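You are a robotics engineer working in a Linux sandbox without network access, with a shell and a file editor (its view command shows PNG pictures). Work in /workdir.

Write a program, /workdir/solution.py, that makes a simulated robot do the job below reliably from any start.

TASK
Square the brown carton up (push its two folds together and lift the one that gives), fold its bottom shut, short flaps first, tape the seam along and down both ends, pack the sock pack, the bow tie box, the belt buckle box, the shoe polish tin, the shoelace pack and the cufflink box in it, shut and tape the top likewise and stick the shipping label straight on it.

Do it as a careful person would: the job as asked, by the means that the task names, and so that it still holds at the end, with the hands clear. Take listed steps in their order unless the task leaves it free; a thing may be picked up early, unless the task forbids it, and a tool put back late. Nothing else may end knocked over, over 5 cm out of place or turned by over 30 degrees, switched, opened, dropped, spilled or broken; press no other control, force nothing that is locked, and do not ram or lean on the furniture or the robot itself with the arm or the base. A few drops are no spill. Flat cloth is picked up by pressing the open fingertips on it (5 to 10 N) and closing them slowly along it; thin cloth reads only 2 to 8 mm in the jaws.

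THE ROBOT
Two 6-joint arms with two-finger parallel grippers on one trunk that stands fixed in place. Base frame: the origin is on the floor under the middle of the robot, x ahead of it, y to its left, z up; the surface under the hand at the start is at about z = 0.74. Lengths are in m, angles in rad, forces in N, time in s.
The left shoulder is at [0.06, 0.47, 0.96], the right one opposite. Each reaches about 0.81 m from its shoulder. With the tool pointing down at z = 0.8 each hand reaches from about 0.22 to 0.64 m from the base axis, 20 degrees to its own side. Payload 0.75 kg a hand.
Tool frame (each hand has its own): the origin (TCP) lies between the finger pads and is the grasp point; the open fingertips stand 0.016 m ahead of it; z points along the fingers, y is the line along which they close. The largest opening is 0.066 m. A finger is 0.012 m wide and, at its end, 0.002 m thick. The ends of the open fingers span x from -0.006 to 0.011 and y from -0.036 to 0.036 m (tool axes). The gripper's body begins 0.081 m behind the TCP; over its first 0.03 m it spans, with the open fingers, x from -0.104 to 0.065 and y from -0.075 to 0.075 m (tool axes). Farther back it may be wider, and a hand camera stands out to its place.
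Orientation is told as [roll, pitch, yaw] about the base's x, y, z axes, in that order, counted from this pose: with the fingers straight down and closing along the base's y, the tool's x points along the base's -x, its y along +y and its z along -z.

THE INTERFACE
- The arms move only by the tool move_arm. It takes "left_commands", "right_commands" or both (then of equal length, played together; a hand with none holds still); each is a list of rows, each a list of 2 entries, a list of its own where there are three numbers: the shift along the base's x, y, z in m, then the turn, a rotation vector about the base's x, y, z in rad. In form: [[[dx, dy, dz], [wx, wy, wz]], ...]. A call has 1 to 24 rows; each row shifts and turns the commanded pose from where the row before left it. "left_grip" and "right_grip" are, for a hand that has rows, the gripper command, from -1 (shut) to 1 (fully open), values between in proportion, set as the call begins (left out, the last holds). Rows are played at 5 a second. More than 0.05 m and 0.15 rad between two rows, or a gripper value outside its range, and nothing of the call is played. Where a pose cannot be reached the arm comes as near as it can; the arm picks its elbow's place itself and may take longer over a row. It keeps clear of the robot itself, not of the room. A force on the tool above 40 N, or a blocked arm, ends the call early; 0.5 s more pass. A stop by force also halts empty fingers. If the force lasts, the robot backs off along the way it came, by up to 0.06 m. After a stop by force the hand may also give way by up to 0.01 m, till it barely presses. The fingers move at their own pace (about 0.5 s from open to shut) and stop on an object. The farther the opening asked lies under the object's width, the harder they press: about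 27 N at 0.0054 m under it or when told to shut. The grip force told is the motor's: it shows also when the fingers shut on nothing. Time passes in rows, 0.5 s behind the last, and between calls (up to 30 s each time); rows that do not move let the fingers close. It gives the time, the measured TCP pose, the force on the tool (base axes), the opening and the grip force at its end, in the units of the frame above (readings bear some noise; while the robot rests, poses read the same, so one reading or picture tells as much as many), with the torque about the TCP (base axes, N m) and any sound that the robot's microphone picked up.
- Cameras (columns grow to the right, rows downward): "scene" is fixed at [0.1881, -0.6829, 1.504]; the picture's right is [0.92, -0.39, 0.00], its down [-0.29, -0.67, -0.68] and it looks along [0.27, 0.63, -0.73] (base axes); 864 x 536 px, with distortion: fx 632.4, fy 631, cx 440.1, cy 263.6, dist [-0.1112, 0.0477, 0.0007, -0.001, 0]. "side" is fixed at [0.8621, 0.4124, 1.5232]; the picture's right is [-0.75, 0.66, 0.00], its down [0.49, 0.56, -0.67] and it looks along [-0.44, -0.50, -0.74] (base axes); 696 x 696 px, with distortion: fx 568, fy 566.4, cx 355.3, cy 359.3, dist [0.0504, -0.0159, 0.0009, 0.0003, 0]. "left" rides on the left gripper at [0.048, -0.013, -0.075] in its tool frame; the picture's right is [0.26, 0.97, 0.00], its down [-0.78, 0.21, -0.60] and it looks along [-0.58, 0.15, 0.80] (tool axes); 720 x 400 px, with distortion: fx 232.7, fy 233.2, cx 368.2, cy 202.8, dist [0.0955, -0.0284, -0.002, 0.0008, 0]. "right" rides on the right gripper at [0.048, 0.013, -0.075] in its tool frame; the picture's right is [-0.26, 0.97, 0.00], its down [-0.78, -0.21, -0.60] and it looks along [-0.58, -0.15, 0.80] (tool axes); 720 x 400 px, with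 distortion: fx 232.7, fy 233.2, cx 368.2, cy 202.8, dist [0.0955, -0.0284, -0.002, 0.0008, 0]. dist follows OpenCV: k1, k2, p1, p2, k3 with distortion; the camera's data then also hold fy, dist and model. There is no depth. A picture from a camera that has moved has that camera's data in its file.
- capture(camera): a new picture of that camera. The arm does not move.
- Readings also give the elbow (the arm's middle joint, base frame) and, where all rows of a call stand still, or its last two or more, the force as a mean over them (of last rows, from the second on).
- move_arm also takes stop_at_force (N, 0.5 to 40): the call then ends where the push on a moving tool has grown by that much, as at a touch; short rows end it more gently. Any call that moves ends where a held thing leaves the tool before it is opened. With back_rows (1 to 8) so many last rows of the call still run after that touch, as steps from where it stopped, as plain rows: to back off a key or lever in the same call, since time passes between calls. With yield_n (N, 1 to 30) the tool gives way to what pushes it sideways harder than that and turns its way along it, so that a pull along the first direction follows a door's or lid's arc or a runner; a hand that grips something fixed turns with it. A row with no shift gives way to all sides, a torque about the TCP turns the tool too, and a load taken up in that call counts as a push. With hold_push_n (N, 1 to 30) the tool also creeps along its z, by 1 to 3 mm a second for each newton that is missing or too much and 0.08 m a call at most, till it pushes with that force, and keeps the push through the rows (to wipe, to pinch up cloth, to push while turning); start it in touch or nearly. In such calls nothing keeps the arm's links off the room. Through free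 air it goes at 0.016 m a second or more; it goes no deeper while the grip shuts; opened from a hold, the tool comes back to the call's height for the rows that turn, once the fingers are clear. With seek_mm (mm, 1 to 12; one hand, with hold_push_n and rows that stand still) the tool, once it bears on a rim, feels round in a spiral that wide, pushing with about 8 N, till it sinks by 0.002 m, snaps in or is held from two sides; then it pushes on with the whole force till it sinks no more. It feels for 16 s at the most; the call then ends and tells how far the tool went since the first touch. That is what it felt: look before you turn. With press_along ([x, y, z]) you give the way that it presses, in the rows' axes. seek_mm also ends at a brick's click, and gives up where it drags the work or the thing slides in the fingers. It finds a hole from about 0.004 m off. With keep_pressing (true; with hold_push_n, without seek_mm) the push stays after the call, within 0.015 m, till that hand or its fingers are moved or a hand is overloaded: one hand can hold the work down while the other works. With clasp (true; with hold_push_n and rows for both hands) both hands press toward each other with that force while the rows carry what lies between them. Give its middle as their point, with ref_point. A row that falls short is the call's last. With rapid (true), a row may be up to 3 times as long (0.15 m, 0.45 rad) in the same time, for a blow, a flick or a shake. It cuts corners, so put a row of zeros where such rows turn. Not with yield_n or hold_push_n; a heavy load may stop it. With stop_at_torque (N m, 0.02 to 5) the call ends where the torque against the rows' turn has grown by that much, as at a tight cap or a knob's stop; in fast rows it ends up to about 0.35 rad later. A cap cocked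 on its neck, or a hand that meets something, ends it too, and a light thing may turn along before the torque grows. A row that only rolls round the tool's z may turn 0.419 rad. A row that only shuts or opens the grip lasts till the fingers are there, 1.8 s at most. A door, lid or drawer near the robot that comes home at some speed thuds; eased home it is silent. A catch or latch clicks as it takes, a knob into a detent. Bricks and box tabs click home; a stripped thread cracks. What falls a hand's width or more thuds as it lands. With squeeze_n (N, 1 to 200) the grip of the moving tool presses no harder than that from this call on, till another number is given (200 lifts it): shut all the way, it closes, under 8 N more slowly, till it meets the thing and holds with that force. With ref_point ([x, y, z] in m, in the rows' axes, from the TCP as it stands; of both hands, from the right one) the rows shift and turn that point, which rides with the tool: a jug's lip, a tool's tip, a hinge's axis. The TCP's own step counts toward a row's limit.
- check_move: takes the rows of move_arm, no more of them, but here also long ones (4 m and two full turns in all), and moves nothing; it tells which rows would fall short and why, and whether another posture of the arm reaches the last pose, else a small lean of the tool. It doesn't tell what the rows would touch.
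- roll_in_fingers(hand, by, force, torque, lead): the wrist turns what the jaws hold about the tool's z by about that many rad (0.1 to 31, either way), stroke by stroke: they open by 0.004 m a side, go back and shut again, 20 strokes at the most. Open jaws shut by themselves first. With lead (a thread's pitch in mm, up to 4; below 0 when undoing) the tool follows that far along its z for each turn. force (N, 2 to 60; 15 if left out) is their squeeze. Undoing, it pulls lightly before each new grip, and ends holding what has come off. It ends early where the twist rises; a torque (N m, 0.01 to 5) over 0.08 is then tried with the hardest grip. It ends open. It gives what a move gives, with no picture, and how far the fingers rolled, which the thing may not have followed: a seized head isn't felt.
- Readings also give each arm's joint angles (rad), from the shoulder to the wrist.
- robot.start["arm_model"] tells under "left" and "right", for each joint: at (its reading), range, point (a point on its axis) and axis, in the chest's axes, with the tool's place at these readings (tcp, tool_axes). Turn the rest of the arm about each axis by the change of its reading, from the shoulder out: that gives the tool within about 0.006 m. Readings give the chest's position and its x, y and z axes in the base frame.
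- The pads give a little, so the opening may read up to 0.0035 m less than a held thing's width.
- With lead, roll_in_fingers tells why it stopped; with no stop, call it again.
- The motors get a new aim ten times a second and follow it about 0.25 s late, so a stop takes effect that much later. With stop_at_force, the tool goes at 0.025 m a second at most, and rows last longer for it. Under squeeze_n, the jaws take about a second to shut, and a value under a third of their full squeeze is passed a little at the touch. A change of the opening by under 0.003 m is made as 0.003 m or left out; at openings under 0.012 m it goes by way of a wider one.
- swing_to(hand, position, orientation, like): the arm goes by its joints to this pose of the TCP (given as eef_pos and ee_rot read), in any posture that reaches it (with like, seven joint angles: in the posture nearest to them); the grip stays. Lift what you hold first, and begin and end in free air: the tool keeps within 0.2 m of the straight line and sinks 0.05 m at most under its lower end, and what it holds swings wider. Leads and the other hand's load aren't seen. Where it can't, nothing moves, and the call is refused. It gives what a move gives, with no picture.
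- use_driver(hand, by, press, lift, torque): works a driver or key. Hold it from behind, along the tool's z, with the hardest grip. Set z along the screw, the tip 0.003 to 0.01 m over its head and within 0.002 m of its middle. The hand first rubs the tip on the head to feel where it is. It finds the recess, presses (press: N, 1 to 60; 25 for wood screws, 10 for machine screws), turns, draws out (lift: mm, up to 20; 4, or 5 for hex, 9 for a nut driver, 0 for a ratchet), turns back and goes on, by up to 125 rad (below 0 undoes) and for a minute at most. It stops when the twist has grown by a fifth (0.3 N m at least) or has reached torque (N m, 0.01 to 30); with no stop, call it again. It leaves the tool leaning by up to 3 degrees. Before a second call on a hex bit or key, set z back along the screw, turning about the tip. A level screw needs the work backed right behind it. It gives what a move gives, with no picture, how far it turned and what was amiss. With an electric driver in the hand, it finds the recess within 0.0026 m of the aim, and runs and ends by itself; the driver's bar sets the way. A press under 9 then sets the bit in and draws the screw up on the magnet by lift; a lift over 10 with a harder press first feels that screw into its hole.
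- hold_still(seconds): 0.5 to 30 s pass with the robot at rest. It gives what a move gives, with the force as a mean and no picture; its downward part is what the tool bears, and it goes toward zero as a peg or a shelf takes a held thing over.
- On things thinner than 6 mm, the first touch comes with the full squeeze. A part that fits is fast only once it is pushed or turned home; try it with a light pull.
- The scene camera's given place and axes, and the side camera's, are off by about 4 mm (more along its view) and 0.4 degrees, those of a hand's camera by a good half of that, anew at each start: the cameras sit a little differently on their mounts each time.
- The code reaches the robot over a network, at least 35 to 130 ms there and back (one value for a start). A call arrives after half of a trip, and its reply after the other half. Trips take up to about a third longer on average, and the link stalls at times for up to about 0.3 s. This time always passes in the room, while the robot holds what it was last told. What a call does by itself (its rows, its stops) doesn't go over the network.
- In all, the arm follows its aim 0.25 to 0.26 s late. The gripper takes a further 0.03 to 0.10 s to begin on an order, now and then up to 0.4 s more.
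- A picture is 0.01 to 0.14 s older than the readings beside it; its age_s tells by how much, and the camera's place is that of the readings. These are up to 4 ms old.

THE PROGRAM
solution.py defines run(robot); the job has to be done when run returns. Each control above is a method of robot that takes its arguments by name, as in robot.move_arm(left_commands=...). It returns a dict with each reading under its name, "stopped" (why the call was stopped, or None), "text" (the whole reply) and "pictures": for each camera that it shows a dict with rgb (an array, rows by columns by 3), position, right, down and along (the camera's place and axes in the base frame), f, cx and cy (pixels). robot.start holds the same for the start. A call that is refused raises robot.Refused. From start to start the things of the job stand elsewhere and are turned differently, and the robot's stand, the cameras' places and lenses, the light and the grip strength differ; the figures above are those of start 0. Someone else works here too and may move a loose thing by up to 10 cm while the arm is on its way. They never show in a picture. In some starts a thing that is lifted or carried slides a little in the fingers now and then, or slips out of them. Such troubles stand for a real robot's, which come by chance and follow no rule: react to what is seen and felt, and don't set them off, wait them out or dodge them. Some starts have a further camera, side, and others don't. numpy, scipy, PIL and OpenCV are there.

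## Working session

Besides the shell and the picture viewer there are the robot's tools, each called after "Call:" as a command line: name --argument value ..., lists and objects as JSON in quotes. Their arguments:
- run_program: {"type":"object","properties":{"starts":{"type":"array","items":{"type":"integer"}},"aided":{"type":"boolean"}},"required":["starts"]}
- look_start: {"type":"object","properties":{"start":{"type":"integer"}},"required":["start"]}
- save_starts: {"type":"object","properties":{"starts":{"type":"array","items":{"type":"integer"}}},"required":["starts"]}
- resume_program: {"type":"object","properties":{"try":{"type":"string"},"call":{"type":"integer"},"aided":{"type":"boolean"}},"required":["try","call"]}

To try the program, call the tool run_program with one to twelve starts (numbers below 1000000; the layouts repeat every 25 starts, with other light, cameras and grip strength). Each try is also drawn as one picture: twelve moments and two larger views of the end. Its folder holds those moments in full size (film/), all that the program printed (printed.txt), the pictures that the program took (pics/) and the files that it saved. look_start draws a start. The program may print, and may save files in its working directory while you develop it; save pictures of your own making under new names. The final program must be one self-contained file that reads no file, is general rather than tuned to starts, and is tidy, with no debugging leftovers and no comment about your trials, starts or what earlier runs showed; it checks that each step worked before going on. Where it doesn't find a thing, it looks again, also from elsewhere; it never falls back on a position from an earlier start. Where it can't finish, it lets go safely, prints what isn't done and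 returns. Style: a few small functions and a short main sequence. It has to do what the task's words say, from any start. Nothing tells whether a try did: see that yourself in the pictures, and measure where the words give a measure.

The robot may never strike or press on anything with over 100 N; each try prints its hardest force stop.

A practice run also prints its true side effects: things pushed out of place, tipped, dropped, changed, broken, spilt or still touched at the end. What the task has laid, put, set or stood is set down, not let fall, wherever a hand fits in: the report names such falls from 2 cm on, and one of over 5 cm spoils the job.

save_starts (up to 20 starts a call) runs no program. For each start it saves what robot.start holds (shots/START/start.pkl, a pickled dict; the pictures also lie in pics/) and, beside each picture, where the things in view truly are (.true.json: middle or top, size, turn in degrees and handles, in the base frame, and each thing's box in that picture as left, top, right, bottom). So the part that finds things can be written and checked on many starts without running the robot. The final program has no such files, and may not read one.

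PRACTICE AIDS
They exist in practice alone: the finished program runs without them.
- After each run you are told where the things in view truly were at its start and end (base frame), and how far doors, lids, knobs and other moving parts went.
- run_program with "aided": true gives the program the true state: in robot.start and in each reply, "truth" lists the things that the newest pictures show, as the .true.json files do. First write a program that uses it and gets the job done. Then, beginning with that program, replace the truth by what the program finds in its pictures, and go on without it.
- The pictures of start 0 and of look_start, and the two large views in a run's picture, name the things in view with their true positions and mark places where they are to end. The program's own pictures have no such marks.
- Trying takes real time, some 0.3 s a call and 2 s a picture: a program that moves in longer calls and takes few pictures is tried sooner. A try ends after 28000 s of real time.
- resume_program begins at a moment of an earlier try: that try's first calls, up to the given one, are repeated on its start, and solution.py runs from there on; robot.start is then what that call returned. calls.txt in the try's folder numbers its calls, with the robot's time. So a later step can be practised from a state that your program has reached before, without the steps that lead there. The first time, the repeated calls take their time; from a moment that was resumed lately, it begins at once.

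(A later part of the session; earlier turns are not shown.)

Call:
run_program --starts '[92,93,95,98,62,59,56,52,53,57,63,101]' --aided true

```text
start 92: the program ran to its end; ended at 2347 s after 1215 calls; force stops 0; side effects: none; picture: runs/086_start92/film.png
truly, at the start (base frame, m): brown carton middle [0.379, -0.165, 0.742], turned -85.0 degrees; sock pack middle [0.309, 0.064, 0.759], turned -84.0 degrees; brown carton inside top [0.333, -0.169, 0.828], turned -85.0 degrees; bow tie box middle [0.398, 0.057, 0.753], turned -87.0 degrees; belt buckle box middle [0.364, 0.16, 0.752], turned -174.0 degrees; shoe polish tin middle [0.476, 0.168, 0.751], turned -74.0 degrees; shoelace pack middle [0.507, 0.046, 0.75], turned 107.0 degrees; cufflink box middle [0.285, 0.179, 0.755], turned 26.0 degrees; shipping label middle [0.618, 0.115, 0.815], turned -74.0 degrees; brown carton back wall middle [0.395, -0.334, 0.752], turned to 178.0 degrees (shut 90.0, open 0.0); brown carton left wall middle [0.376, -0.13, 0.749], turned to 2.0 degrees (shut 90.0, open 0.0); brown carton back top flap middle [0.49, -0.326, 0.752], turned to 0.0 degrees (shut 90.0, open 0.0); brown carton front top flap middle [0.475, -0.157, 0.742], turned to 0.0 degrees (shut 90.0, open 0.0); brown carton left top flap middle [0.468, -0.122, 0.749], turned to 0.0 degrees (shut 90.0, open 0.0); brown carton right wall middle [0.398, -0.37, 0.745], turned to 2.0 degrees (shut 90.0, open 0.0); brown carton back bottom flap middle [0.299, -0.343, 0.752], turned to 0.0 degrees (shut 90.0, open 0.0)
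truly, at the end (base frame, m): brown carton middle [0.431, -0.002, 0.795], turned -33.0 degrees; sock pack middle [0.402, -0.042, 0.766], turned 141.0 degrees; brown carton inside top [0.383, -0.075, 0.748], turned -33.0 degrees; bow tie box middle [0.369, -0.107, 0.759], turned -33.0 degrees; belt buckle box middle [0.403, -0.042, 0.797], turned -33.0 degrees; shoe polish tin middle [0.404, -0.045, 0.82], turned 167.0 degrees; shoelace pack middle [0.365, -0.101, 0.781], turned 147.0 degrees; cufflink box middle [0.361, -0.098, 0.806], turned 147.0 degrees; shipping label middle [0.411, -0.042, 0.85], turned -122.0 degrees; lifeboat middle [0.305, 0.665, 0.748], turned -100.0 degrees; large sail middle [0.355, 0.931, 0.784], turned -90.0 degrees; model cannon middle [0.306, 0.532, 0.751], turned -115.0 degrees; ship hull middle [0.5, 0.645, 0.791], turned -90.0 degrees
truly, parts that move: brown carton back wall turns from 90 (shut) to 0 (open) degrees: 178 at the start, 45 to 178 on the way, 89.9 at the end; brown carton left wall turns from 90 (shut) to 0 (open) degrees: 2 at the start, 2 to 135 on the way, 90.1 at the end; brown carton back top flap turns from 90 (shut) to 0 (open) degrees: 0 at the start, -37.6 to 90.6 on the way, 90.1 at the end; brown carton front top flap turns from 90 (shut) to 0 (open) degrees: 0 at the start, -40.4 to 90.6 on the way, 90.6 at the end; brown carton left top flap turns from 90 (shut) to 0 (open) degrees: 0 at the start, 0 to 159.2 on the way, 94.4 at the end; brown carton right wall turns from 90 (shut) to 0 (open) degrees: 2 at the start, 2 to 135 on the way, 90.1 at the end; brown carton back bottom flap turns from 90 (shut) to 0 (open) degrees: 0 at the start, -42.1 to 90.7 on the way, 90 at the end; brown carton right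 top flap turns from 90 (shut) to 0 (open) degrees: -0 at the start, -0 to 160.9 on the way, 95.4 at the end
done 12

start 93: the program ran to its end; ended at 2100 s after 1091 calls; force stops 0; side effects: none; picture: runs/086_start93/film.png
truly, at the start (base frame, m): brown carton middle [0.452, -0.074, 0.742], turned -101.0 degrees; sock pack middle [0.353, 0.14, 0.759], turned -92.0 degrees; brown carton inside top [0.405, -0.066, 0.828], turned -101.0 degrees; bow tie box middle [0.439, 0.126, 0.753], turned -88.0 degrees; belt buckle box middle [0.44, 0.236, 0.752], turned 107.0 degrees; shoe polish tin middle [0.567, 0.239, 0.751], turned -81.0 degrees; shoelace pack middle [0.535, 0.151, 0.75], turned 0.0 degrees; cufflink box middle [0.333, 0.249, 0.755], turned -54.0 degrees; shipping label middle [0.637, 0.109, 0.815], turned -76.0 degrees; small sail middle [0.405, 0.331, 0.779], turned -90.0 degrees; small sail middle [0.405, 0.386, 0.779], turned -90.0 degrees; brown carton left bottom flap middle [0.367, -0.023, 0.749], turned to 0.0 degrees (shut 90.0, open 0.0); brown carton front bottom flap middle [0.357, -0.056, 0.742], turned to 0.0 degrees (shut 90.0, open 0.0); topmast middle [0.54, 0.305, 0.783], turned -70.0 degrees; sail stand middle [0.405, 0.385, 0.77], turned -90.0 degrees; small sail middle [0.405, 0.441, 0.779], turned -90.0 degrees
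truly, at the end (base frame, m): brown carton middle [0.433, 0.0, 0.795], turned -35.0 degrees; sock pack middle [0.401, -0.033, 0.766], turned -43.0 degrees; brown carton inside top [0.384, -0.071, 0.748], turned -35.0 degrees; bow tie box middle [0.361, -0.096, 0.76], turned 138.0 degrees; belt buckle box middle [0.403, -0.033, 0.797], turned -35.0 degrees; shoe polish tin middle [0.403, -0.037, 0.82], turned -152.0 degrees; shoelace pack middle [0.363, -0.097, 0.783], turned -35.0 degrees; cufflink box middle [0.363, -0.096, 0.808], turned -125.0 degrees; shipping label middle [0.409, -0.036, 0.85], turned -124.0 degrees; lifeboat middle [0.355, 0.715, 0.748], turned -100.0 degrees; ship cabin middle [0.37, 0.865, 0.759], turned -82.0 degrees; model cannon middle [0.356, 0.582, 0.751], turned -115.0 degrees; large sail middle [0.405, 0.981, 0.784], turned -90.0 degrees
truly, parts that move: brown carton left bottom flap turns from 90 (shut) to 0 (open) degrees: 0 at the start, 0 to 164.1 on the way, 89.7 at the end; brown carton front bottom flap turns from 90 (shut) to 0 (open) degrees: 0 at the start, -38.5 to 90.7 on the way, 90 at the end; brown carton back bottom flap turns from 90 (shut) to 0 (open) degrees: 0 at the start, -43.3 to 90.6 on the way, 90 at the end; brown carton left wall turns from 90 (shut) to 0 (open) degrees: 2 at the start, 2 to 135 on the way, 89.4 at the end; brown carton right bottom flap turns from 90 (shut) to 0 (open) degrees: -0 at the start, -0 to 160.8 on the way, 89.8 at the end; brown carton back wall turns from 90 (shut) to 0 (open) degrees: 178 at the start, 45 to 178 on the way, 90.6 at the end; brown carton right wall turns from 90 (shut) to 0 (open) degrees: 2 at the start, 2 to 135 on the way, 89.4 at the end; brown carton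 back top flap turns from 90 (shut) to 0 (open) degrees: 0 at the start, -39.1 to 90.6 on the way, 90.1 at the end
done 12

start 95: the program ran to its end; ended at 1928 s after 1056 calls; force stops 0; side effects: none; picture: runs/086_start95/film.png
truly, at the start (base frame, m): brown carton middle [0.456, -0.088, 0.742], turned -86.0 degrees; sock pack middle [0.338, 0.168, 0.759], turned -107.0 degrees; brown carton inside top [0.409, -0.092, 0.828], turned -86.0 degrees; bow tie box middle [0.44, 0.103, 0.753], turned -104.0 degrees; belt buckle box middle [0.432, 0.252, 0.752], turned -89.0 degrees; shoe polish tin middle [0.517, 0.205, 0.751], turned 60.0 degrees; shoelace pack middle [0.544, 0.097, 0.75], turned -123.0 degrees; cufflink box middle [0.612, 0.327, 0.755], turned -158.0 degrees; shipping label middle [0.661, 0.183, 0.815], turned -84.0 degrees; brown carton left bottom flap middle [0.361, -0.059, 0.749], turned to 0.0 degrees (shut 90.0, open 0.0); brown carton front bottom flap middle [0.36, -0.095, 0.742], turned to 0.0 degrees (shut 90.0, open 0.0); brown carton left wall middle [0.454, -0.053, 0.749], turned to 2.0 degrees (shut 90.0, open 0.0); brown carton back bottom flap middle [0.371, -0.264, 0.752], turned to 0.0 degrees (shut 90.0, open 0.0); brown carton back wall middle [0.467, -0.258, 0.752], turned to 178.0 degrees (shut 90.0, open 0.0); brown carton right bottom flap middle [0.377, -0.299, 0.745], turned to -0.0 degrees (shut 90.0, open 0.0); brown carton left top flap middle [0.546, -0.047, 0.749], turned to 0.0 degrees (shut 90.0, open 0.0)
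truly, at the end (base frame, m): brown carton middle [0.428, -0.01, 0.795], turned -33.0 degrees; sock pack middle [0.399, -0.053, 0.766], turned -33.0 degrees; brown carton inside top [0.38, -0.083, 0.748], turned -33.0 degrees; bow tie box middle [0.358, -0.112, 0.76], turned 147.0 degrees; belt buckle box middle [0.401, -0.054, 0.797], turned 147.0 degrees; shoe polish tin middle [0.403, -0.057, 0.82], turned -36.0 degrees; shoelace pack middle [0.362, -0.113, 0.783], turned 147.0 degrees; cufflink box middle [0.364, -0.113, 0.808], turned -124.0 degrees; shipping label middle [0.406, -0.05, 0.85], turned -123.0 degrees; large sail middle [0.405, 0.982, 0.784], turned -90.0 degrees
truly, parts that move: brown carton left bottom flap turns from 90 (shut) to 0 (open) degrees: 0 at the start, 0 to 159.5 on the way, 89.7 at the end; brown carton front bottom flap turns from 90 (shut) to 0 (open) degrees: 0 at the start, -37.7 to 90.6 on the way, 90 at the end; brown carton left wall turns from 90 (shut) to 0 (open) degrees: 2 at the start, 2 to 135 on the way, 89.5 at the end; brown carton back bottom flap turns from 90 (shut) to 0 (open) degrees: 0 at the start, -41.7 to 90.6 on the way, 90 at the end; brown carton back wall turns from 90 (shut) to 0 (open) degrees: 178 at the start, 45 to 178 on the way, 90.5 at the end; brown carton right bottom flap turns from 90 (shut) to 0 (open) degrees: -0 at the start, -0 to 162.9 on the way, 89.7 at the end; brown carton left top flap turns from 90 (shut) to 0 (open) degrees: 0 at the start, 0 to 160.1 on the way, 94.6 at the end; brown carton right wall turns from 90 (shut) to 0 (open) degrees: 2 at the start, 2 to 135 on the way, 89.5 at the end
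done 12

start 98: the program ran to its end; ended at 2265 s after 1177 calls; force stops 0; side effects: none; picture: runs/086_start98/film.png
truly, at the start (base frame, m): brown carton middle [0.48, -0.085, 0.742], turned -90.0 degrees; sock pack middle [0.342, 0.091, 0.759], turned 6.0 degrees; brown carton inside top [0.433, -0.085, 0.828], turned -90.0 degrees; bow tie box middle [0.44, 0.12, 0.753], turned -92.0 degrees; belt buckle box middle [0.44, 0.227, 0.752], turned -87.0 degrees; shoe polish tin middle [0.53, 0.202, 0.751], turned 49.0 degrees; shoelace pack middle [0.527, 0.082, 0.75], turned 97.0 degrees; cufflink box middle [0.366, 0.241, 0.755], turned 98.0 degrees; shipping label middle [0.64, 0.175, 0.815], turned -90.0 degrees; brown carton left bottom flap middle [0.388, -0.05, 0.749], turned to 0.0 degrees (shut 90.0, open 0.0); brown carton front bottom flap middle [0.384, -0.085, 0.742], turned to 0.0 degrees (shut 90.0, open 0.0); brown carton back bottom flap middle [0.384, -0.255, 0.752], turned to 0.0 degrees (shut 90.0, open 0.0); brown carton left wall middle [0.48, -0.05, 0.749], turned to 2.0 degrees (shut 90.0, open 0.0); brown carton right bottom flap middle [0.388, -0.29, 0.745], turned to -0.0 degrees (shut 90.0, open 0.0); brown carton back wall middle [0.48, -0.255, 0.752], turned to 178.0 degrees (shut 90.0, open 0.0); brown carton right wall middle [0.48, -0.29, 0.745], turned to 2.0 degrees (shut 90.0, open 0.0)
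truly, at the end (base frame, m): brown carton middle [0.419, -0.009, 0.795], turned -29.0 degrees; sock pack middle [0.393, -0.057, 0.766], turned 151.0 degrees; brown carton inside top [0.377, -0.085, 0.748], turned -29.0 degrees; bow tie box middle [0.355, -0.112, 0.76], turned -38.0 degrees; belt buckle box middle [0.393, -0.052, 0.797], turned 142.0 degrees; shoe polish tin middle [0.391, -0.053, 0.82], turned -11.0 degrees; shoelace pack middle [0.355, -0.111, 0.783], turned 151.0 degrees; cufflink box middle [0.362, -0.115, 0.808], turned -29.0 degrees; shipping label middle [0.399, -0.049, 0.85], turned -119.0 degrees; lifeboat middle [0.355, 0.715, 0.748], turned -100.0 degrees; ship cabin middle [0.37, 0.865, 0.759], turned -82.0 degrees; model cannon middle [0.356, 0.582, 0.751], turned -115.0 degrees; large sail middle [0.405, 0.981, 0.784], turned -90.0 degrees
truly, parts that move: brown carton left bottom flap turns from 90 (shut) to 0 (open) degrees: 0 at the start, 0 to 154.6 on the way, 89.7 at the end; brown carton front bottom flap turns from 90 (shut) to 0 (open) degrees: 0 at the start, -37.6 to 90.7 on the way, 90 at the end; brown carton back bottom flap turns from 90 (shut) to 0 (open) degrees: 0 at the start, -43.1 to 90.7 on the way, 90 at the end; brown carton left wall turns from 90 (shut) to 0 (open) degrees: 2 at the start, 2 to 135 on the way, 90 at the end; brown carton right bottom flap turns from 90 (shut) to 0 (open) degrees: -0 at the start, -0 to 163.9 on the way, 89.7 at the end; brown carton back wall turns from 90 (shut) to 0 (open) degrees: 178 at the start, 45 to 178 on the way, 90 at the end; brown carton right wall turns from 90 (shut) to 0 (open) degrees: 2 at the start, 2 to 135 on the way, 90 at the end; brown carton back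 top flap turns from 90 (shut) to 0 (open) degrees: 0 at the start, -38.1 to 90.6 on the way, 90.1 at the end
done 12

start 62: the program ran to its end; ended at 2523 s after 1349 calls; force stops 0; side effects: none; picture: runs/086_start62/film.png
truly, at the start (base frame, m): brown carton middle [0.343, -0.169, 0.742], turned -70.0 degrees; sock pack middle [0.326, 0.051, 0.759], turned -101.0 degrees; brown carton inside top [0.299, -0.185, 0.828], turned -70.0 degrees; bow tie box middle [0.431, 0.07, 0.753], turned -81.0 degrees; belt buckle box middle [0.387, 0.165, 0.752], turned -81.0 degrees; shoe polish tin middle [0.519, 0.019, 0.751], turned 130.0 degrees; shoelace pack middle [0.274, 0.237, 0.75], turned 91.0 degrees; cufflink box middle [0.299, 0.144, 0.755], turned 173.0 degrees; shipping label middle [0.609, 0.134, 0.815], turned -91.0 degrees; brown carton back top flap middle [0.492, -0.296, 0.752], turned to 0.0 degrees (shut 90.0, open 0.0); brown carton back wall middle [0.401, -0.329, 0.752], turned to 178.0 degrees (shut 90.0, open 0.0); brown carton front top flap middle [0.434, -0.136, 0.742], turned to 0.0 degrees (shut 90.0, open 0.0); brown carton left top flap middle [0.418, -0.105, 0.749], turned to 0.0 degrees (shut 90.0, open 0.0); brown carton left wall middle [0.331, -0.136, 0.749], turned to 2.0 degrees (shut 90.0, open 0.0); brown carton back bottom flap middle [0.31, -0.362, 0.752], turned to 0.0 degrees (shut 90.0, open 0.0); brown carton front bottom flap middle [0.253, -0.202, 0.742], turned to 0.0 degrees (shut 90.0, open 0.0)
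truly, at the end (base frame, m): brown carton middle [0.426, -0.016, 0.795], turned -34.0 degrees; sock pack middle [0.396, -0.057, 0.766], turned -34.0 degrees; bow tie box middle [0.356, -0.117, 0.76], turned -34.0 degrees; belt buckle box middle [0.395, -0.055, 0.797], turned 136.0 degrees; shoe polish tin middle [0.397, -0.054, 0.82], turned 113.0 degrees; shoelace pack middle [0.357, -0.115, 0.783], turned -34.0 degrees; cufflink box middle [0.36, -0.116, 0.808], turned -125.0 degrees; shipping label middle [0.4, -0.053, 0.85], turned -125.0 degrees; model cannon middle [0.306, 0.532, 0.751], turned -115.0 degrees; ship hull middle [0.5, 0.645, 0.791], turned -90.0 degrees
truly, parts that move: brown carton back top flap turns from 90 (shut) to 0 (open) degrees: 0 at the start, -37.1 to 90.6 on the way, 90.1 at the end; brown carton back wall turns from 90 (shut) to 0 (open) degrees: 178 at the start, 45 to 178 on the way, 90.7 at the end; brown carton front top flap turns from 90 (shut) to 0 (open) degrees: 0 at the start, -44.2 to 90.6 on the way, 90.6 at the end; brown carton left top flap turns from 90 (shut) to 0 (open) degrees: 0 at the start, 0 to 163.2 on the way, 96.4 at the end; brown carton left wall turns from 90 (shut) to 0 (open) degrees: 2 at the start, 2 to 135 on the way, 89.3 at the end; brown carton back bottom flap turns from 90 (shut) to 0 (open) degrees: 0 at the start, -42.7 to 90.6 on the way, 90 at the end; brown carton front bottom flap turns from 90 (shut) to 0 (open) degrees: 0 at the start, -36.8 to 90.6 on the way, 90 at the end; brown carton left bottom flap turns from 90 (shut) to 0 (open) degrees: 0 at the start, 0 to 157 on the way, 89.7 at the end
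done 12

start 59: the program ran to its end; ended at 2798 s after 1501 calls; force stops 0; side effects: none; picture: runs/086_start59/film.png
truly, at the start (base frame, m): brown carton middle [0.574, -0.297, 0.742], turned -92.0 degrees; sock pack middle [0.342, -0.022, 0.759], turned -84.0 degrees; brown carton inside top [0.527, -0.295, 0.828], turned -92.0 degrees; bow tie box middle [0.387, -0.153, 0.753], turned -91.0 degrees; belt buckle box middle [0.445, 0.036, 0.752], turned -87.0 degrees; shoe polish tin middle [0.546, 0.01, 0.751], turned -94.0 degrees; shoelace pack middle [0.501, -0.094, 0.75], turned -156.0 degrees; cufflink box middle [0.31, 0.101, 0.755], turned 12.0 degrees; shipping label middle [0.64, -0.085, 0.815], turned -85.0 degrees; small sail middle [0.405, 0.131, 0.779], turned -90.0 degrees; small sail middle [0.405, 0.186, 0.779], turned -90.0 degrees; brown carton left bottom flap middle [0.483, -0.258, 0.749], turned to 0.0 degrees (shut 90.0, open 0.0); brown carton front bottom flap middle [0.477, -0.293, 0.742], turned to 0.0 degrees (shut 90.0, open 0.0); small sail middle [0.405, 0.241, 0.779], turned -90.0 degrees; sail stand middle [0.405, 0.185, 0.77], turned -90.0 degrees; brown carton left wall middle [0.575, -0.262, 0.749], turned to 2.0 degrees (shut 90.0, open 0.0)
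truly, at the end (base frame, m): brown carton middle [0.427, -0.013, 0.795], turned -37.0 degrees; sock pack middle [0.398, -0.049, 0.766], turned -36.0 degrees; brown carton inside top [0.375, -0.082, 0.748], turned -37.0 degrees; bow tie box middle [0.356, -0.108, 0.76], turned -28.0 degrees; belt buckle box middle [0.401, -0.055, 0.797], turned -24.0 degrees; shoe polish tin middle [0.397, -0.054, 0.82], turned -116.0 degrees; shoelace pack middle [0.357, -0.115, 0.783], turned 143.0 degrees; cufflink box middle [0.351, -0.107, 0.808], turned -37.0 degrees; shipping label middle [0.64, -0.085, 0.815], turned -85.0 degrees; large sail middle [0.405, 0.781, 0.784], turned -90.0 degrees; ship cabin middle [0.37, 0.665, 0.759], turned -82.0 degrees; sail stand middle [0.405, 0.835, 0.775], turned -90.0 degrees; lifeboat middle [0.355, 0.515, 0.748], turned -100.0 degrees
truly, parts that move: brown carton left bottom flap turns from 90 (shut) to 0 (open) degrees: 0 at the start, 0 to 153.4 on the way, 89.7 at the end; brown carton front bottom flap turns from 90 (shut) to 0 (open) degrees: 0 at the start, -37.6 to 90.6 on the way, 90 at the end; brown carton left wall turns from 90 (shut) to 0 (open) degrees: 2 at the start, 2 to 135 on the way, 89.9 at the end; brown carton back bottom flap turns from 90 (shut) to 0 (open) degrees: 0 at the start, -43.8 to 90.6 on the way, 90 at the end; brown carton right bottom flap turns from 90 (shut) to 0 (open) degrees: -0 at the start, -0 to 163.4 on the way, 89.7 at the end; brown carton back wall turns from 90 (shut) to 0 (open) degrees: 178 at the start, 45 to 178 on the way, 90.1 at the end; brown carton right wall turns from 90 (shut) to 0 (open) degrees: 2 at the start, 2 to 135 on the way, 89.9 at the end; brown carton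 right top flap turns from 90 (shut) to 0 (open) degrees: -0 at the start, -0 to 163.4 on the way, 97 at the end
FAILED 11 tape the top Trouble('the tape gun is lost')

start 56: the program ran to its end; ended at 2320 s after 1216 calls; force stops 0; side effects: none; picture: runs/086_start56/film.png
truly, at the start (base frame, m): brown carton middle [0.386, -0.121, 0.742], turned -79.0 degrees; sock pack middle [0.336, 0.082, 0.759], turned 123.0 degrees; brown carton inside top [0.34, -0.13, 0.828], turned -79.0 degrees; bow tie box middle [0.462, 0.098, 0.753], turned -94.0 degrees; belt buckle box middle [0.444, 0.243, 0.752], turned -89.0 degrees; shoe polish tin middle [0.564, 0.219, 0.751], turned -71.0 degrees; shoelace pack middle [0.567, 0.129, 0.75], turned 35.0 degrees; cufflink box middle [0.336, 0.225, 0.755], turned -75.0 degrees; shipping label middle [0.681, 0.146, 0.815], turned -80.0 degrees; brown carton back wall middle [0.418, -0.288, 0.752], turned to 178.0 degrees (shut 90.0, open 0.0); brown carton left wall middle [0.379, -0.087, 0.749], turned to 2.0 degrees (shut 90.0, open 0.0); brown carton front bottom flap middle [0.291, -0.14, 0.742], turned to 0.0 degrees (shut 90.0, open 0.0); brown carton back bottom flap middle [0.324, -0.306, 0.752], turned to 0.0 degrees (shut 90.0, open 0.0); brown carton left bottom flap middle [0.288, -0.104, 0.749], turned to 0.0 degrees (shut 90.0, open 0.0); brown carton right wall middle [0.425, -0.323, 0.745], turned to 2.0 degrees (shut 90.0, open 0.0); brown carton front top flap middle [0.48, -0.103, 0.742], turned to 0.0 degrees (shut 90.0, open 0.0)
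truly, at the end (base frame, m): brown carton middle [0.433, 0.002, 0.795], turned -34.0 degrees; sock pack middle [0.406, -0.037, 0.766], turned 145.0 degrees; brown carton inside top [0.384, -0.07, 0.748], turned -34.0 degrees; bow tie box middle [0.369, -0.096, 0.76], turned -29.0 degrees; belt buckle box middle [0.407, -0.038, 0.797], turned 145.0 degrees; shoe polish tin middle [0.404, -0.039, 0.82], turned -139.0 degrees; shoelace pack middle [0.365, -0.096, 0.783], turned -36.0 degrees; cufflink box middle [0.371, -0.099, 0.808], turned -124.0 degrees; shipping label middle [0.409, -0.034, 0.85], turned -125.0 degrees
truly, parts that move: brown carton back wall turns from 90 (shut) to 0 (open) degrees: 178 at the start, 45 to 178 on the way, 90.6 at the end; brown carton left wall turns from 90 (shut) to 0 (open) degrees: 2 at the start, 2 to 135 on the way, 89.4 at the end; brown carton front bottom flap turns from 90 (shut) to 0 (open) degrees: 0 at the start, -38.2 to 90.6 on the way, 90 at the end; brown carton back bottom flap turns from 90 (shut) to 0 (open) degrees: 0 at the start, -43.2 to 90.6 on the way, 90 at the end; brown carton left bottom flap turns from 90 (shut) to 0 (open) degrees: 0 at the start, 0 to 156.1 on the way, 89.7 at the end; brown carton right wall turns from 90 (shut) to 0 (open) degrees: 2 at the start, 2 to 135 on the way, 89.4 at the end; brown carton front top flap turns from 90 (shut) to 0 (open) degrees: 0 at the start, -41.2 to 90.5 on the way, 90.5 at the end; brown carton back top flap turns from 90 (shut) to 0 (open) degrees: 0 at the start, -39 to 90.5 on the way, 90 at the end
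done 12

start 52: the program ran to its end; ended at 2210 s after 1259 calls; force stops 0; side effects: none; picture: runs/086_start52/film.png
truly, at the start (base frame, m): brown carton middle [0.355, -0.232, 0.742], turned -87.0 degrees; sock pack middle [0.302, -0.048, 0.759], turned -93.0 degrees; brown carton inside top [0.308, -0.234, 0.828], turned -87.0 degrees; bow tie box middle [0.393, -0.05, 0.753], turned 162.0 degrees; belt buckle box middle [0.618, -0.181, 0.752], turned -121.0 degrees; shoe polish tin middle [0.403, 0.05, 0.751], turned -110.0 degrees; shoelace pack middle [0.497, 0.006, 0.75], turned 146.0 degrees; cufflink box middle [0.287, 0.057, 0.755], turned -97.0 degrees; shipping label middle [0.593, 0.047, 0.815], turned -97.0 degrees; small sail middle [0.355, 0.181, 0.779], turned -90.0 degrees; small sail middle [0.355, 0.236, 0.779], turned -90.0 degrees; topmast middle [0.49, 0.155, 0.783], turned -70.0 degrees; brown carton back wall middle [0.365, -0.401, 0.752], turned to 178.0 degrees (shut 90.0, open 0.0); sail stand middle [0.355, 0.235, 0.77], turned -90.0 degrees; brown carton back top flap middle [0.461, -0.396, 0.752], turned to 0.0 degrees (shut 90.0, open 0.0); brown carton right wall middle [0.367, -0.436, 0.745], turned to 2.0 degrees (shut 90.0, open 0.0)
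truly, at the end (base frame, m): brown carton middle [0.433, 0.003, 0.795], turned -33.0 degrees; sock pack middle [0.403, -0.041, 0.766], turned -32.0 degrees; brown carton inside top [0.386, -0.07, 0.748], turned -33.0 degrees; bow tie box middle [0.361, -0.101, 0.76], turned 146.0 degrees; belt buckle box middle [0.409, -0.043, 0.797], turned -36.0 degrees; shoe polish tin middle [0.409, -0.043, 0.82], turned -168.0 degrees; shoelace pack middle [0.368, -0.101, 0.783], turned 148.0 degrees; cufflink box middle [0.369, -0.101, 0.808], turned -123.0 degrees; shipping label middle [0.41, -0.033, 0.85], turned -123.0 degrees
truly, parts that move: brown carton back wall turns from 90 (shut) to 0 (open) degrees: 178 at the start, 45 to 178 on the way, 90.2 at the end; brown carton back top flap turns from 90 (shut) to 0 (open) degrees: 0 at the start, -38.4 to 90.7 on the way, 90 at the end; brown carton right wall turns from 90 (shut) to 0 (open) degrees: 2 at the start, 2 to 135 on the way, 89.8 at the end; brown carton right top flap turns from 90 (shut) to 0 (open) degrees: -0 at the start, -0 to 163.4 on the way, 96.6 at the end; brown carton back bottom flap turns from 90 (shut) to 0 (open) degrees: 0 at the start, -43 to 90.8 on the way, 90 at the end; brown carton right bottom flap turns from 90 (shut) to 0 (open) degrees: -0 at the start, -0 to 163.3 on the way, 89.7 at the end; brown carton front bottom flap turns from 90 (shut) to 0 (open) degrees: 0 at the start, -38.1 to 90.8 on the way, 90 at the end; brown carton left wall turns from 90 (shut) to 0 (open) degrees: 2 at the start, 2 to 135 on the way, 89.8 at the end
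done 12

start 53: the program ran to its end; ended at 2203 s after 1151 calls; force stops 0; side effects: none; picture: runs/086_start53/film.png
truly, at the start (base frame, m): brown carton middle [0.468, -0.166, 0.742], turned -75.0 degrees; sock pack middle [0.296, 0.029, 0.759], turned -93.0 degrees; brown carton inside top [0.422, -0.179, 0.828], turned -75.0 degrees; bow tie box middle [0.373, 0.067, 0.753], turned -99.0 degrees; belt buckle box middle [0.377, 0.178, 0.752], turned -94.0 degrees; shoe polish tin middle [0.49, 0.178, 0.751], turned -99.0 degrees; shoelace pack middle [0.503, 0.055, 0.75], turned -41.0 degrees; cufflink box middle [0.297, 0.187, 0.755], turned -91.0 degrees; shipping label middle [0.628, 0.096, 0.815], turned -80.0 degrees; brown carton left bottom flap middle [0.369, -0.157, 0.749], turned to 0.0 degrees (shut 90.0, open 0.0); brown carton front bottom flap middle [0.375, -0.191, 0.742], turned to 0.0 degrees (shut 90.0, open 0.0); small sail middle [0.355, 0.282, 0.779], turned -90.0 degrees; brown carton left wall middle [0.458, -0.132, 0.749], turned to 2.0 degrees (shut 90.0, open 0.0); brown carton back bottom flap middle [0.419, -0.355, 0.752], turned to 0.0 degrees (shut 90.0, open 0.0); topmast middle [0.49, 0.255, 0.783], turned -70.0 degrees; small sail middle [0.355, 0.337, 0.779], turned -90.0 degrees
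truly, at the end (base frame, m): brown carton middle [0.424, 0.006, 0.795], turned -33.0 degrees; sock pack middle [0.393, -0.031, 0.765], turned -33.0 degrees; brown carton inside top [0.376, -0.067, 0.748], turned -33.0 degrees; bow tie box middle [0.351, -0.091, 0.76], turned -22.0 degrees; belt buckle box middle [0.393, -0.03, 0.796], turned 145.0 degrees; shoe polish tin middle [0.396, -0.037, 0.818], turned 165.0 degrees; shoelace pack middle [0.351, -0.092, 0.783], turned -33.0 degrees; cufflink box middle [0.36, -0.097, 0.808], turned -123.0 degrees; shipping label middle [0.403, -0.03, 0.85], turned -122.0 degrees; ship cabin middle [0.32, 0.815, 0.759], turned -82.0 degrees; lifeboat middle [0.305, 0.665, 0.748], turned -100.0 degrees; large sail middle [0.355, 0.932, 0.784], turned -90.0 degrees; model cannon middle [0.306, 0.532, 0.751], turned -115.0 degrees; sail stand middle [0.355, 0.985, 0.775], turned -90.0 degrees; ship hull middle [0.5, 0.646, 0.791], turned -90.0 degrees
truly, parts that move: brown carton left bottom flap turns from 90 (shut) to 0 (open) degrees: 0 at the start, 0 to 158.2 on the way, 89.7 at the end; brown carton front bottom flap turns from 90 (shut) to 0 (open) degrees: 0 at the start, -37.3 to 90.6 on the way, 90 at the end; brown carton left wall turns from 90 (shut) to 0 (open) degrees: 2 at the start, 2 to 135 on the way, 89.8 at the end; brown carton back bottom flap turns from 90 (shut) to 0 (open) degrees: 0 at the start, -44 to 90.6 on the way, 90 at the end; brown carton back wall turns from 90 (shut) to 0 (open) degrees: 178 at the start, 45 to 178 on the way, 90.2 at the end; brown carton right bottom flap turns from 90 (shut) to 0 (open) degrees: -0 at the start, -0.1 to 160.7 on the way, 89.8 at the end; brown carton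 right wall turns from 90 (shut) to 0 (open) degrees: 2 at the start, 2 to 135 on the way, 89.8 at the end; brown carton back top flap turns from 90 (shut) to 0 (open) degrees: 0 at the start, -38.7 to 90.6 on the way, 90.1 at the end
done 12

start 57: the program ran to its end; ended at 2197 s after 1141 calls; force stops 0; side effects: none; picture: runs/086_start57/film.png
truly, at the start (base frame, m): brown carton middle [0.43, -0.135, 0.742], turned -90.0 degrees; sock pack middle [0.305, 0.07, 0.759], turned -87.0 degrees; brown carton inside top [0.383, -0.135, 0.828], turned -90.0 degrees; bow tie box middle [0.39, 0.07, 0.753], turned -92.0 degrees; belt buckle box middle [0.39, 0.177, 0.752], turned -87.0 degrees; shoe polish tin middle [0.493, 0.037, 0.751], turned -67.0 degrees; shoelace pack middle [0.596, -0.021, 0.75], turned -93.0 degrees; cufflink box middle [0.31, 0.2, 0.755], turned 180.0 degrees; shipping label middle [0.59, 0.125, 0.815], turned -90.0 degrees; brown carton left bottom flap middle [0.338, -0.1, 0.749], turned to 0.0 degrees (shut 90.0, open 0.0); brown carton front bottom flap middle [0.334, -0.135, 0.742], turned to 0.0 degrees (shut 90.0, open 0.0); brown carton left wall middle [0.43, -0.1, 0.749], turned to 2.0 degrees (shut 90.0, open 0.0); small sail middle [0.355, 0.281, 0.779], turned -90.0 degrees; brown carton back bottom flap middle [0.334, -0.305, 0.752], turned to 0.0 degrees (shut 90.0, open 0.0); brown carton back wall middle [0.43, -0.305, 0.752], turned to 178.0 degrees (shut 90.0, open 0.0); brown carton right bottom flap middle [0.338, -0.34, 0.745], turned to -0.0 degrees (shut 90.0, open 0.0)
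truly, at the end (base frame, m): brown carton middle [0.43, -0.009, 0.795], turned -34.0 degrees; sock pack middle [0.402, -0.052, 0.766], turned 147.0 degrees; brown carton inside top [0.382, -0.081, 0.748], turned -34.0 degrees; bow tie box middle [0.362, -0.116, 0.76], turned -35.0 degrees; belt buckle box middle [0.405, -0.051, 0.797], turned -30.0 degrees; shoe polish tin middle [0.402, -0.051, 0.82], turned -80.0 degrees; shoelace pack middle [0.364, -0.112, 0.783], turned -34.0 degrees; cufflink box middle [0.36, -0.111, 0.808], turned 146.0 degrees; shipping label middle [0.411, -0.05, 0.85], turned -124.0 degrees; ship cabin middle [0.32, 0.815, 0.759], turned -82.0 degrees; lifeboat middle [0.305, 0.665, 0.748], turned -100.0 degrees; large sail middle [0.355, 0.931, 0.784], turned -90.0 degrees; model cannon middle [0.306, 0.532, 0.751], turned -115.0 degrees; sail stand middle [0.355, 0.985, 0.775], turned -90.0 degrees
truly, parts that move: brown carton left bottom flap turns from 90 (shut) to 0 (open) degrees: 0 at the start, 0 to 163.3 on the way, 89.7 at the end; brown carton front bottom flap turns from 90 (shut) to 0 (open) degrees: 0 at the start, -38.9 to 90.6 on the way, 90 at the end; brown carton left wall turns from 90 (shut) to 0 (open) degrees: 2 at the start, 2 to 135 on the way, 89.1 at the end; brown carton back bottom flap turns from 90 (shut) to 0 (open) degrees: 0 at the start, -42.9 to 90.5 on the way, 90 at the end; brown carton back wall turns from 90 (shut) to 0 (open) degrees: 178 at the start, 45 to 178 on the way, 90.9 at the end; brown carton right bottom flap turns from 90 (shut) to 0 (open) degrees: -0 at the start, -0 to 159.5 on the way, 89.8 at the end; brown carton right wall turns from 90 (shut) to 0 (open) degrees: 2 at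 the start, 2 to 93.7 on the way, 89.1 at the end; brown carton back top flap turns from 90 (shut) to 0 (open) degrees: 0 at the start, -38.1 to 90.6 on the way, 90.1 at the end
done 12

start 63: the program ran to its end; ended at 2150 s after 1170 calls; force stops 0; side effects: none; picture: runs/086_start63/film.png
truly, at the start (base frame, m): brown carton middle [0.428, -0.172, 0.742], turned -110.0 degrees; sock pack middle [0.282, 0.067, 0.759], turned -23.0 degrees; brown carton inside top [0.384, -0.156, 0.828], turned -110.0 degrees; bow tie box middle [0.387, 0.084, 0.753], turned -91.0 degrees; belt buckle box middle [0.398, 0.194, 0.752], turned 168.0 degrees; shoe polish tin middle [0.498, 0.154, 0.751], turned -150.0 degrees; shoelace pack middle [0.515, 0.02, 0.75], turned 21.0 degrees; cufflink box middle [0.315, 0.19, 0.755], turned -69.0 degrees; shipping label middle [0.618, 0.166, 0.815], turned -108.0 degrees; small sail middle [0.355, 0.281, 0.779], turned -90.0 degrees; topmast middle [0.49, 0.255, 0.783], turned -70.0 degrees; small sail middle [0.355, 0.336, 0.779], turned -90.0 degrees; topmast middle [0.49, 0.315, 0.783], turned -80.0 degrees; sail stand middle [0.355, 0.335, 0.77], turned -90.0 degrees; small sail middle [0.355, 0.391, 0.779], turned -90.0 degrees; brown carton back wall middle [0.37, -0.332, 0.752], turned to 178.0 degrees (shut 90.0, open 0.0)
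truly, at the end (base frame, m): brown carton middle [0.433, -0.008, 0.795], turned -35.0 degrees; sock pack middle [0.403, -0.051, 0.766], turned 145.0 degrees; brown carton inside top [0.383, -0.079, 0.748], turned -35.0 degrees; bow tie box middle [0.364, -0.11, 0.76], turned -36.0 degrees; belt buckle box middle [0.407, -0.053, 0.797], turned -30.0 degrees; shoe polish tin middle [0.408, -0.055, 0.82], turned 118.0 degrees; shoelace pack middle [0.366, -0.111, 0.783], turned -35.0 degrees; cufflink box middle [0.365, -0.109, 0.808], turned -124.0 degrees; shipping label middle [0.407, -0.046, 0.85], turned -125.0 degrees; ship cabin middle [0.32, 0.815, 0.759], turned -82.0 degrees; lifeboat middle [0.305, 0.665, 0.748], turned -100.0 degrees; large sail middle [0.355, 0.931, 0.784], turned -90.0 degrees; model cannon middle [0.306, 0.532, 0.751], turned -115.0 degrees; sail stand middle [0.355, 0.985, 0.775], turned -90.0 degrees; ship hull middle [0.5, 0.645, 0.791], turned -90.0 degrees
truly, parts that move: brown carton back wall turns from 90 (shut) to 0 (open) degrees: 178 at the start, 45 to 178 on the way, 90.4 at the end; brown carton back bottom flap turns from 90 (shut) to 0 (open) degrees: 0 at the start, -42.2 to 90.7 on the way, 90 at the end; brown carton left wall turns from 90 (shut) to 0 (open) degrees: 2 at the start, 2 to 135 on the way, 89.6 at the end; brown carton front bottom flap turns from 90 (shut) to 0 (open) degrees: 0 at the start, -38.3 to 90.7 on the way, 90 at the end; brown carton left bottom flap turns from 90 (shut) to 0 (open) degrees: 0 at the start, 0 to 164 on the way, 89.7 at the end; brown carton back top flap turns from 90 (shut) to 0 (open) degrees: 0 at the start, -38.2 to 90.6 on the way, 90.1 at the end; brown carton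 right top flap turns from 90 (shut) to 0 (open) degrees: -0 at the start, -0 to 162.2 on the way, 95.9 at the end; brown carton front top flap turns from 90 (shut) to 0 (open) degrees: 0 at the start, -41.6 to 90.6 on the way, 90.5 at the end
done 12

start 101: the program ran to its end; ended at 1947 s after 1026 calls; force stops 0; side effects: none; picture: runs/086_start101/film.png
truly, at the start (base frame, m): brown carton middle [0.468, -0.1, 0.742], turned -65.0 degrees; sock pack middle [0.352, 0.13, 0.759], turned -177.0 degrees; brown carton inside top [0.425, -0.12, 0.828], turned -65.0 degrees; bow tie box middle [0.463, 0.122, 0.753], turned -141.0 degrees; belt buckle box middle [0.427, 0.224, 0.752], turned 52.0 degrees; shoe polish tin middle [0.511, 0.233, 0.751], turned -92.0 degrees; shoelace pack middle [0.561, 0.13, 0.75], turned -71.0 degrees; cufflink box middle [0.312, 0.27, 0.755], turned -97.0 degrees; shipping label middle [0.649, 0.141, 0.815], turned -82.0 degrees; brown carton left bottom flap middle [0.369, -0.108, 0.749], turned to 0.0 degrees (shut 90.0, open 0.0); brown carton front bottom flap middle [0.381, -0.141, 0.742], turned to 0.0 degrees (shut 90.0, open 0.0); brown carton left wall middle [0.453, -0.069, 0.749], turned to 2.0 degrees (shut 90.0, open 0.0); small sail middle [0.405, 0.331, 0.779], turned -90.0 degrees; brown carton back bottom flap middle [0.453, -0.295, 0.752], turned to 0.0 degrees (shut 90.0, open 0.0); brown carton right bottom flap middle [0.471, -0.325, 0.745], turned to -0.0 degrees (shut 90.0, open 0.0); brown carton back wall middle [0.54, -0.254, 0.752], turned to 178.0 degrees (shut 90.0, open 0.0)
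truly, at the end (base frame, m): brown carton middle [0.426, 0.004, 0.795], turned -32.0 degrees; sock pack middle [0.403, -0.034, 0.766], turned -32.0 degrees; brown carton inside top [0.381, -0.07, 0.748], turned -32.0 degrees; bow tie box middle [0.362, -0.099, 0.76], turned -31.0 degrees; belt buckle box middle [0.408, -0.04, 0.797], turned -32.0 degrees; shoe polish tin middle [0.405, -0.043, 0.82], turned 155.0 degrees; shoelace pack middle [0.359, -0.096, 0.783], turned -34.0 degrees; cufflink box middle [0.369, -0.105, 0.808], turned 147.0 degrees; shipping label middle [0.404, -0.032, 0.85], turned -121.0 degrees; lifeboat middle [0.355, 0.715, 0.748], turned -100.0 degrees; ship cabin middle [0.37, 0.865, 0.759], turned -82.0 degrees; model cannon middle [0.356, 0.582, 0.751], turned -115.0 degrees; large sail middle [0.405, 0.981, 0.784], turned -90.0 degrees
truly, parts that move: brown carton left bottom flap turns from 90 (shut) to 0 (open) degrees: 0 at the start, 0 to 154.5 on the way, 89.7 at the end; brown carton front bottom flap turns from 90 (shut) to 0 (open) degrees: 0 at the start, -38.1 to 90.6 on the way, 90 at the end; brown carton left wall turns from 90 (shut) to 0 (open) degrees: 2 at the start, 2 to 135 on the way, 90.3 at the end; brown carton back bottom flap turns from 90 (shut) to 0 (open) degrees: 0 at the start, -42.5 to 90.5 on the way, 90 at the end; brown carton right bottom flap turns from 90 (shut) to 0 (open) degrees: -0 at the start, -0 to 162.4 on the way, 89.7 at the end; brown carton back wall turns from 90 (shut) to 0 (open) degrees: 178 at the start, 45 to 178 on the way, 89.7 at the end; brown carton right wall turns from 90 (shut) to 0 (open) degrees: 2 at the start, 2 to 135 on the way, 90.3 at the end; brown carton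 back top flap turns from 90 (shut) to 0 (open) degrees: 0 at the start, -40.3 to 90.5 on the way, 90 at the end
done 12
```

```bash
cd /workdir; ./sm 086 | sed 's/snap //g' | cut -c1-330; grep '^##' runs/086_start59/log.txt | cut -c1-170 | sed -n '/STEP 11/,$p' | head -30
```

```text
== runs/086_start101 G=31.0
 [0@0] [1@71] [2@116] [3@147] [4@187] [5@273] seat0.05 g3 g0 [6@398] [7@441] [8@473] [9@514] SL FR [10@699] [11@783] seat0.03 g3 g0 [12@911] ref skew0.86
== runs/086_start52 G=32.3
 [0@0] [1@72] PU PU PU PU PU SL FR PU [2@293] [3@323] [4@360] [5@446] seat0.24 g3 g0 [6@582] [7@625] [8@657] [9@695] lost:shoe 891 [10@939] [11@1023] seat0.23 g3 g0 [12@1152] skew0.95
== runs/086_start53 G=23.9
 [0@0] [1@71] PU PU PU gives!164 [2@224] [3@284] [4@322] [5@408] seat0.29 g1 g0 [6@532] [7@574] [8@604] [9@644] slip764 [10@830] [11@914] seat0.17 g3 g1 g1 g0 [12@1046] skew1.17
== runs/086_start56 G=30.2
 [0@0] [1@71] PU PU SL SL SL gives!247 [2@306] [3@336] [4@374] [5@460] seat0.13 g3 g0 [6@593] [7@635] [8@666] [9@706] slip745 [10@889] [11@973] seat0.04 g3 g0 [12@1101] ref skew0.30
== runs/086_start57 G=26.3
 [0@0] [1@71] PU PU PU SL FR PA PU [2@266] [3@295] [4@333] [5@419] seat0.30 g3 g0 [6@544] [7@587] [8@616] [9@653] [10@816] [11@901] seat0.29 g3 g0 [12@1025] ref skew0.50
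== runs/086_start59 G=24.1
 [0@0] [1@71] PU PU PU PU PU SL FR PU PU SL SL [2@359] [3@417] [4@492] [5@578] seat0.16 g3 g0 [6@702] [7@745] [8@777] [9@826] [10@1039] [11@1125] slip1146 seat0.19 slip1235 lost:tape 1255 lost:tape 1259 lost:tape 1263 lost:tape 1267 
  T1281 'the tape gun is lost' tape>put_gun>look_for
  lost:tape 1327 lost:tape 1331 
  T1353 'the tape gun is lost' tape>take_gun>look_for
  lost:tape 1397 lost:tape 1401 lost:tape 1405 lost:tape 1409 
  T1423 'the tape gun is lost' tape>take_gun>look_for
  lost:tape 1467 lost:tape 1471 
  T1496 'the tape gun is lost' tape>take_gun>look_for
 
== runs/086_start62 G=22.4
 [0@0] [1@72] PU PU PU SL gives!197 gives!233 gives!269 [2@330] [3@359] [4@397] [5@483] g15 g12 g12 g12 g12 seat0.30 g3 g0 [6@749] [7@791] [8@820] [9@858] MO [10@1020] [11@1104] seat0.26 g3 g0 [12@1234] ref oor1253 ref skew1.37
== runs/086_start63 G=24.9
 [0@0] [1@72] PU PU PU SL SL gives!225 [2@286] [3@318] [4@356] [5@442] seat0.24 g3 g0 [6@568] [7@611] [8@640] [9@676] [10@848] [11@932] seat0.24 g3 g0 [12@1056] ref skew0.21
== runs/086_start92 G=25.7
 [0@0] [1@70] PU PU PU [2@190] [3@221] [4@259] [5@345] seat0.27 g3 g0 [6@468] [7@512] [8@542] [9@579] [10@749] [11@834] seat0.26 g4 g1 g1 g1 g1 seat0.28 g3 g0 [12@1101] ref skew1.19
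== runs/086_start93 G=33.0
 [0@0] [1@70] PU PU SL [2@183] [3@218] [4@256] [5@342] seat0.03 g3 g0 [6@473] [7@516] [8@548] [9@588] [10@765] [11@849] seat0.25 g3 g0 [12@977] ref skew1.30
== runs/086_start95 G=20.7
 [0@0] [1@72] PU PU [2@163] [3@193] [4@233] [5@319] seat0.25 g3 g0 [6@447] [7@490] [8@519] [9@555] [10@729] [11@813] seat0.27 g4 g1 g1 g0 [12@951] skew0.04
== runs/086_start98 G=33.4
 [0@0] [1@70] PU PU PU gives!163 gives!192 SL [2@268] [3@298] [4@338] [5@424] seat-0.0 g3 g0 [6@554] [7@598] [8@630] [9@667] slip759 [10@856] [11@941] seat0.02 g3 g0 [12@1068] ref skew0.71
## STEP 11 tape the top at call 1125 1556s
## 1134 hold_down True 0s
## 1137 box 117991 U 0.65 2s [ 0.372 -0.077] 53.7 c89 [90 93 90 96] ERR [ 1 -2  1] -1.3 | ([0.424, -0.006, 0.795], -35.0, 90) wall 90 bot 90 90 90 . top 90 96 91 97
## 1137 moved False
## 1141 tape gun True 0.64 0.5s [ 0.628 -0.692  6.108] ERR [-9 -1] 1
## 1150 tape gun True 0.66 0.5s [ 0.62  -0.689  6.163] ERR [-9 -2] 1
## 1165 hold_down True 0s
## 1170 seat [ 0.192 -0.007 -0.001] 0.48
## 1179 feel_wall -0.12349999999999997 0s
## 1179 feel_wall -0.12349999999999997 0s
## 1200 roll_up True 0s
## 1217 hold_down True 0s
## 1227 roll_down True 1s
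## 1244 tape gun False -0.55 0.5s [ 0.626 -0.693  6.1  ] ERR [-61 -64] -97
## 1249 tape gun False -0.63 0.7s [ 0.626 -0.693  6.1  ] ERR [-61 -64] -97
## 1255 tape gun False 0.96 0.8s [ 0.626 -0.693  6.1  ] ERR [-61 -64] -97
## 1259 tape gun False 0.96 1.2s [ 0.626 -0.693  6.1  ] ERR [-61 -64] -97
## 1263 tape gun False 0.96 1.6s [ 0.626 -0.693  6.1  ] ERR [-61 -64] -97
## 1267 tape gun False 0.00 2.0s [ 0.626 -0.693  6.1  ] ERR [-61 -64] -97
## 1273 tape gun False -0.59 2.6s [ 0.626 -0.693  6.1  ] ERR [-61 -64] -97
## 1277 tape gun False -0.62 2.7s [ 0.626 -0.693  6.1  ] ERR [-61 -64] -97
## TROUBLE 1281 Trouble('the tape gun is lost') do>tape>put_gun>look_for
## 1301 box 112607 U 0.55 3s [ 0.379 -0.081] 57.0 c89 [87 93 89 95] ERR [2 0 1] 2.0 | ([0.426, -0.009, 0.795], -35.0, 90) wall 90 bot . 90 90 . top 91 96 90 97
## 1310 hold_down True 0s
## 1313 box 116191 U 0.65 2s [ 0.375 -0.081] 54.0 c89 [90 93 90 95] ERR [ 1 -1  1] -1.0 | ([0.427, -0.011, 0.795], -35.0, 90) wall 90 bot 90 90 90 . top 91 96 91 97
## 1313 moved False
## 1316 tape gun False -0.56 0.5s [ 0.626 -0.693  6.1  ] ERR [-61 -64] -97
## 1321 tape gun False -0.64 0.7s [ 0.626 -0.693  6.1  ] ERR [-61 -64] -97
## 1327 tape gun False 0.91 0.8s [ 0.626 -0.693  6.1  ] ERR [-61 -64] -97
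## 1331 tape gun False 0.91 1.1s [ 0.626 -0.693  6.1  ] ERR [-61 -64] -97
```

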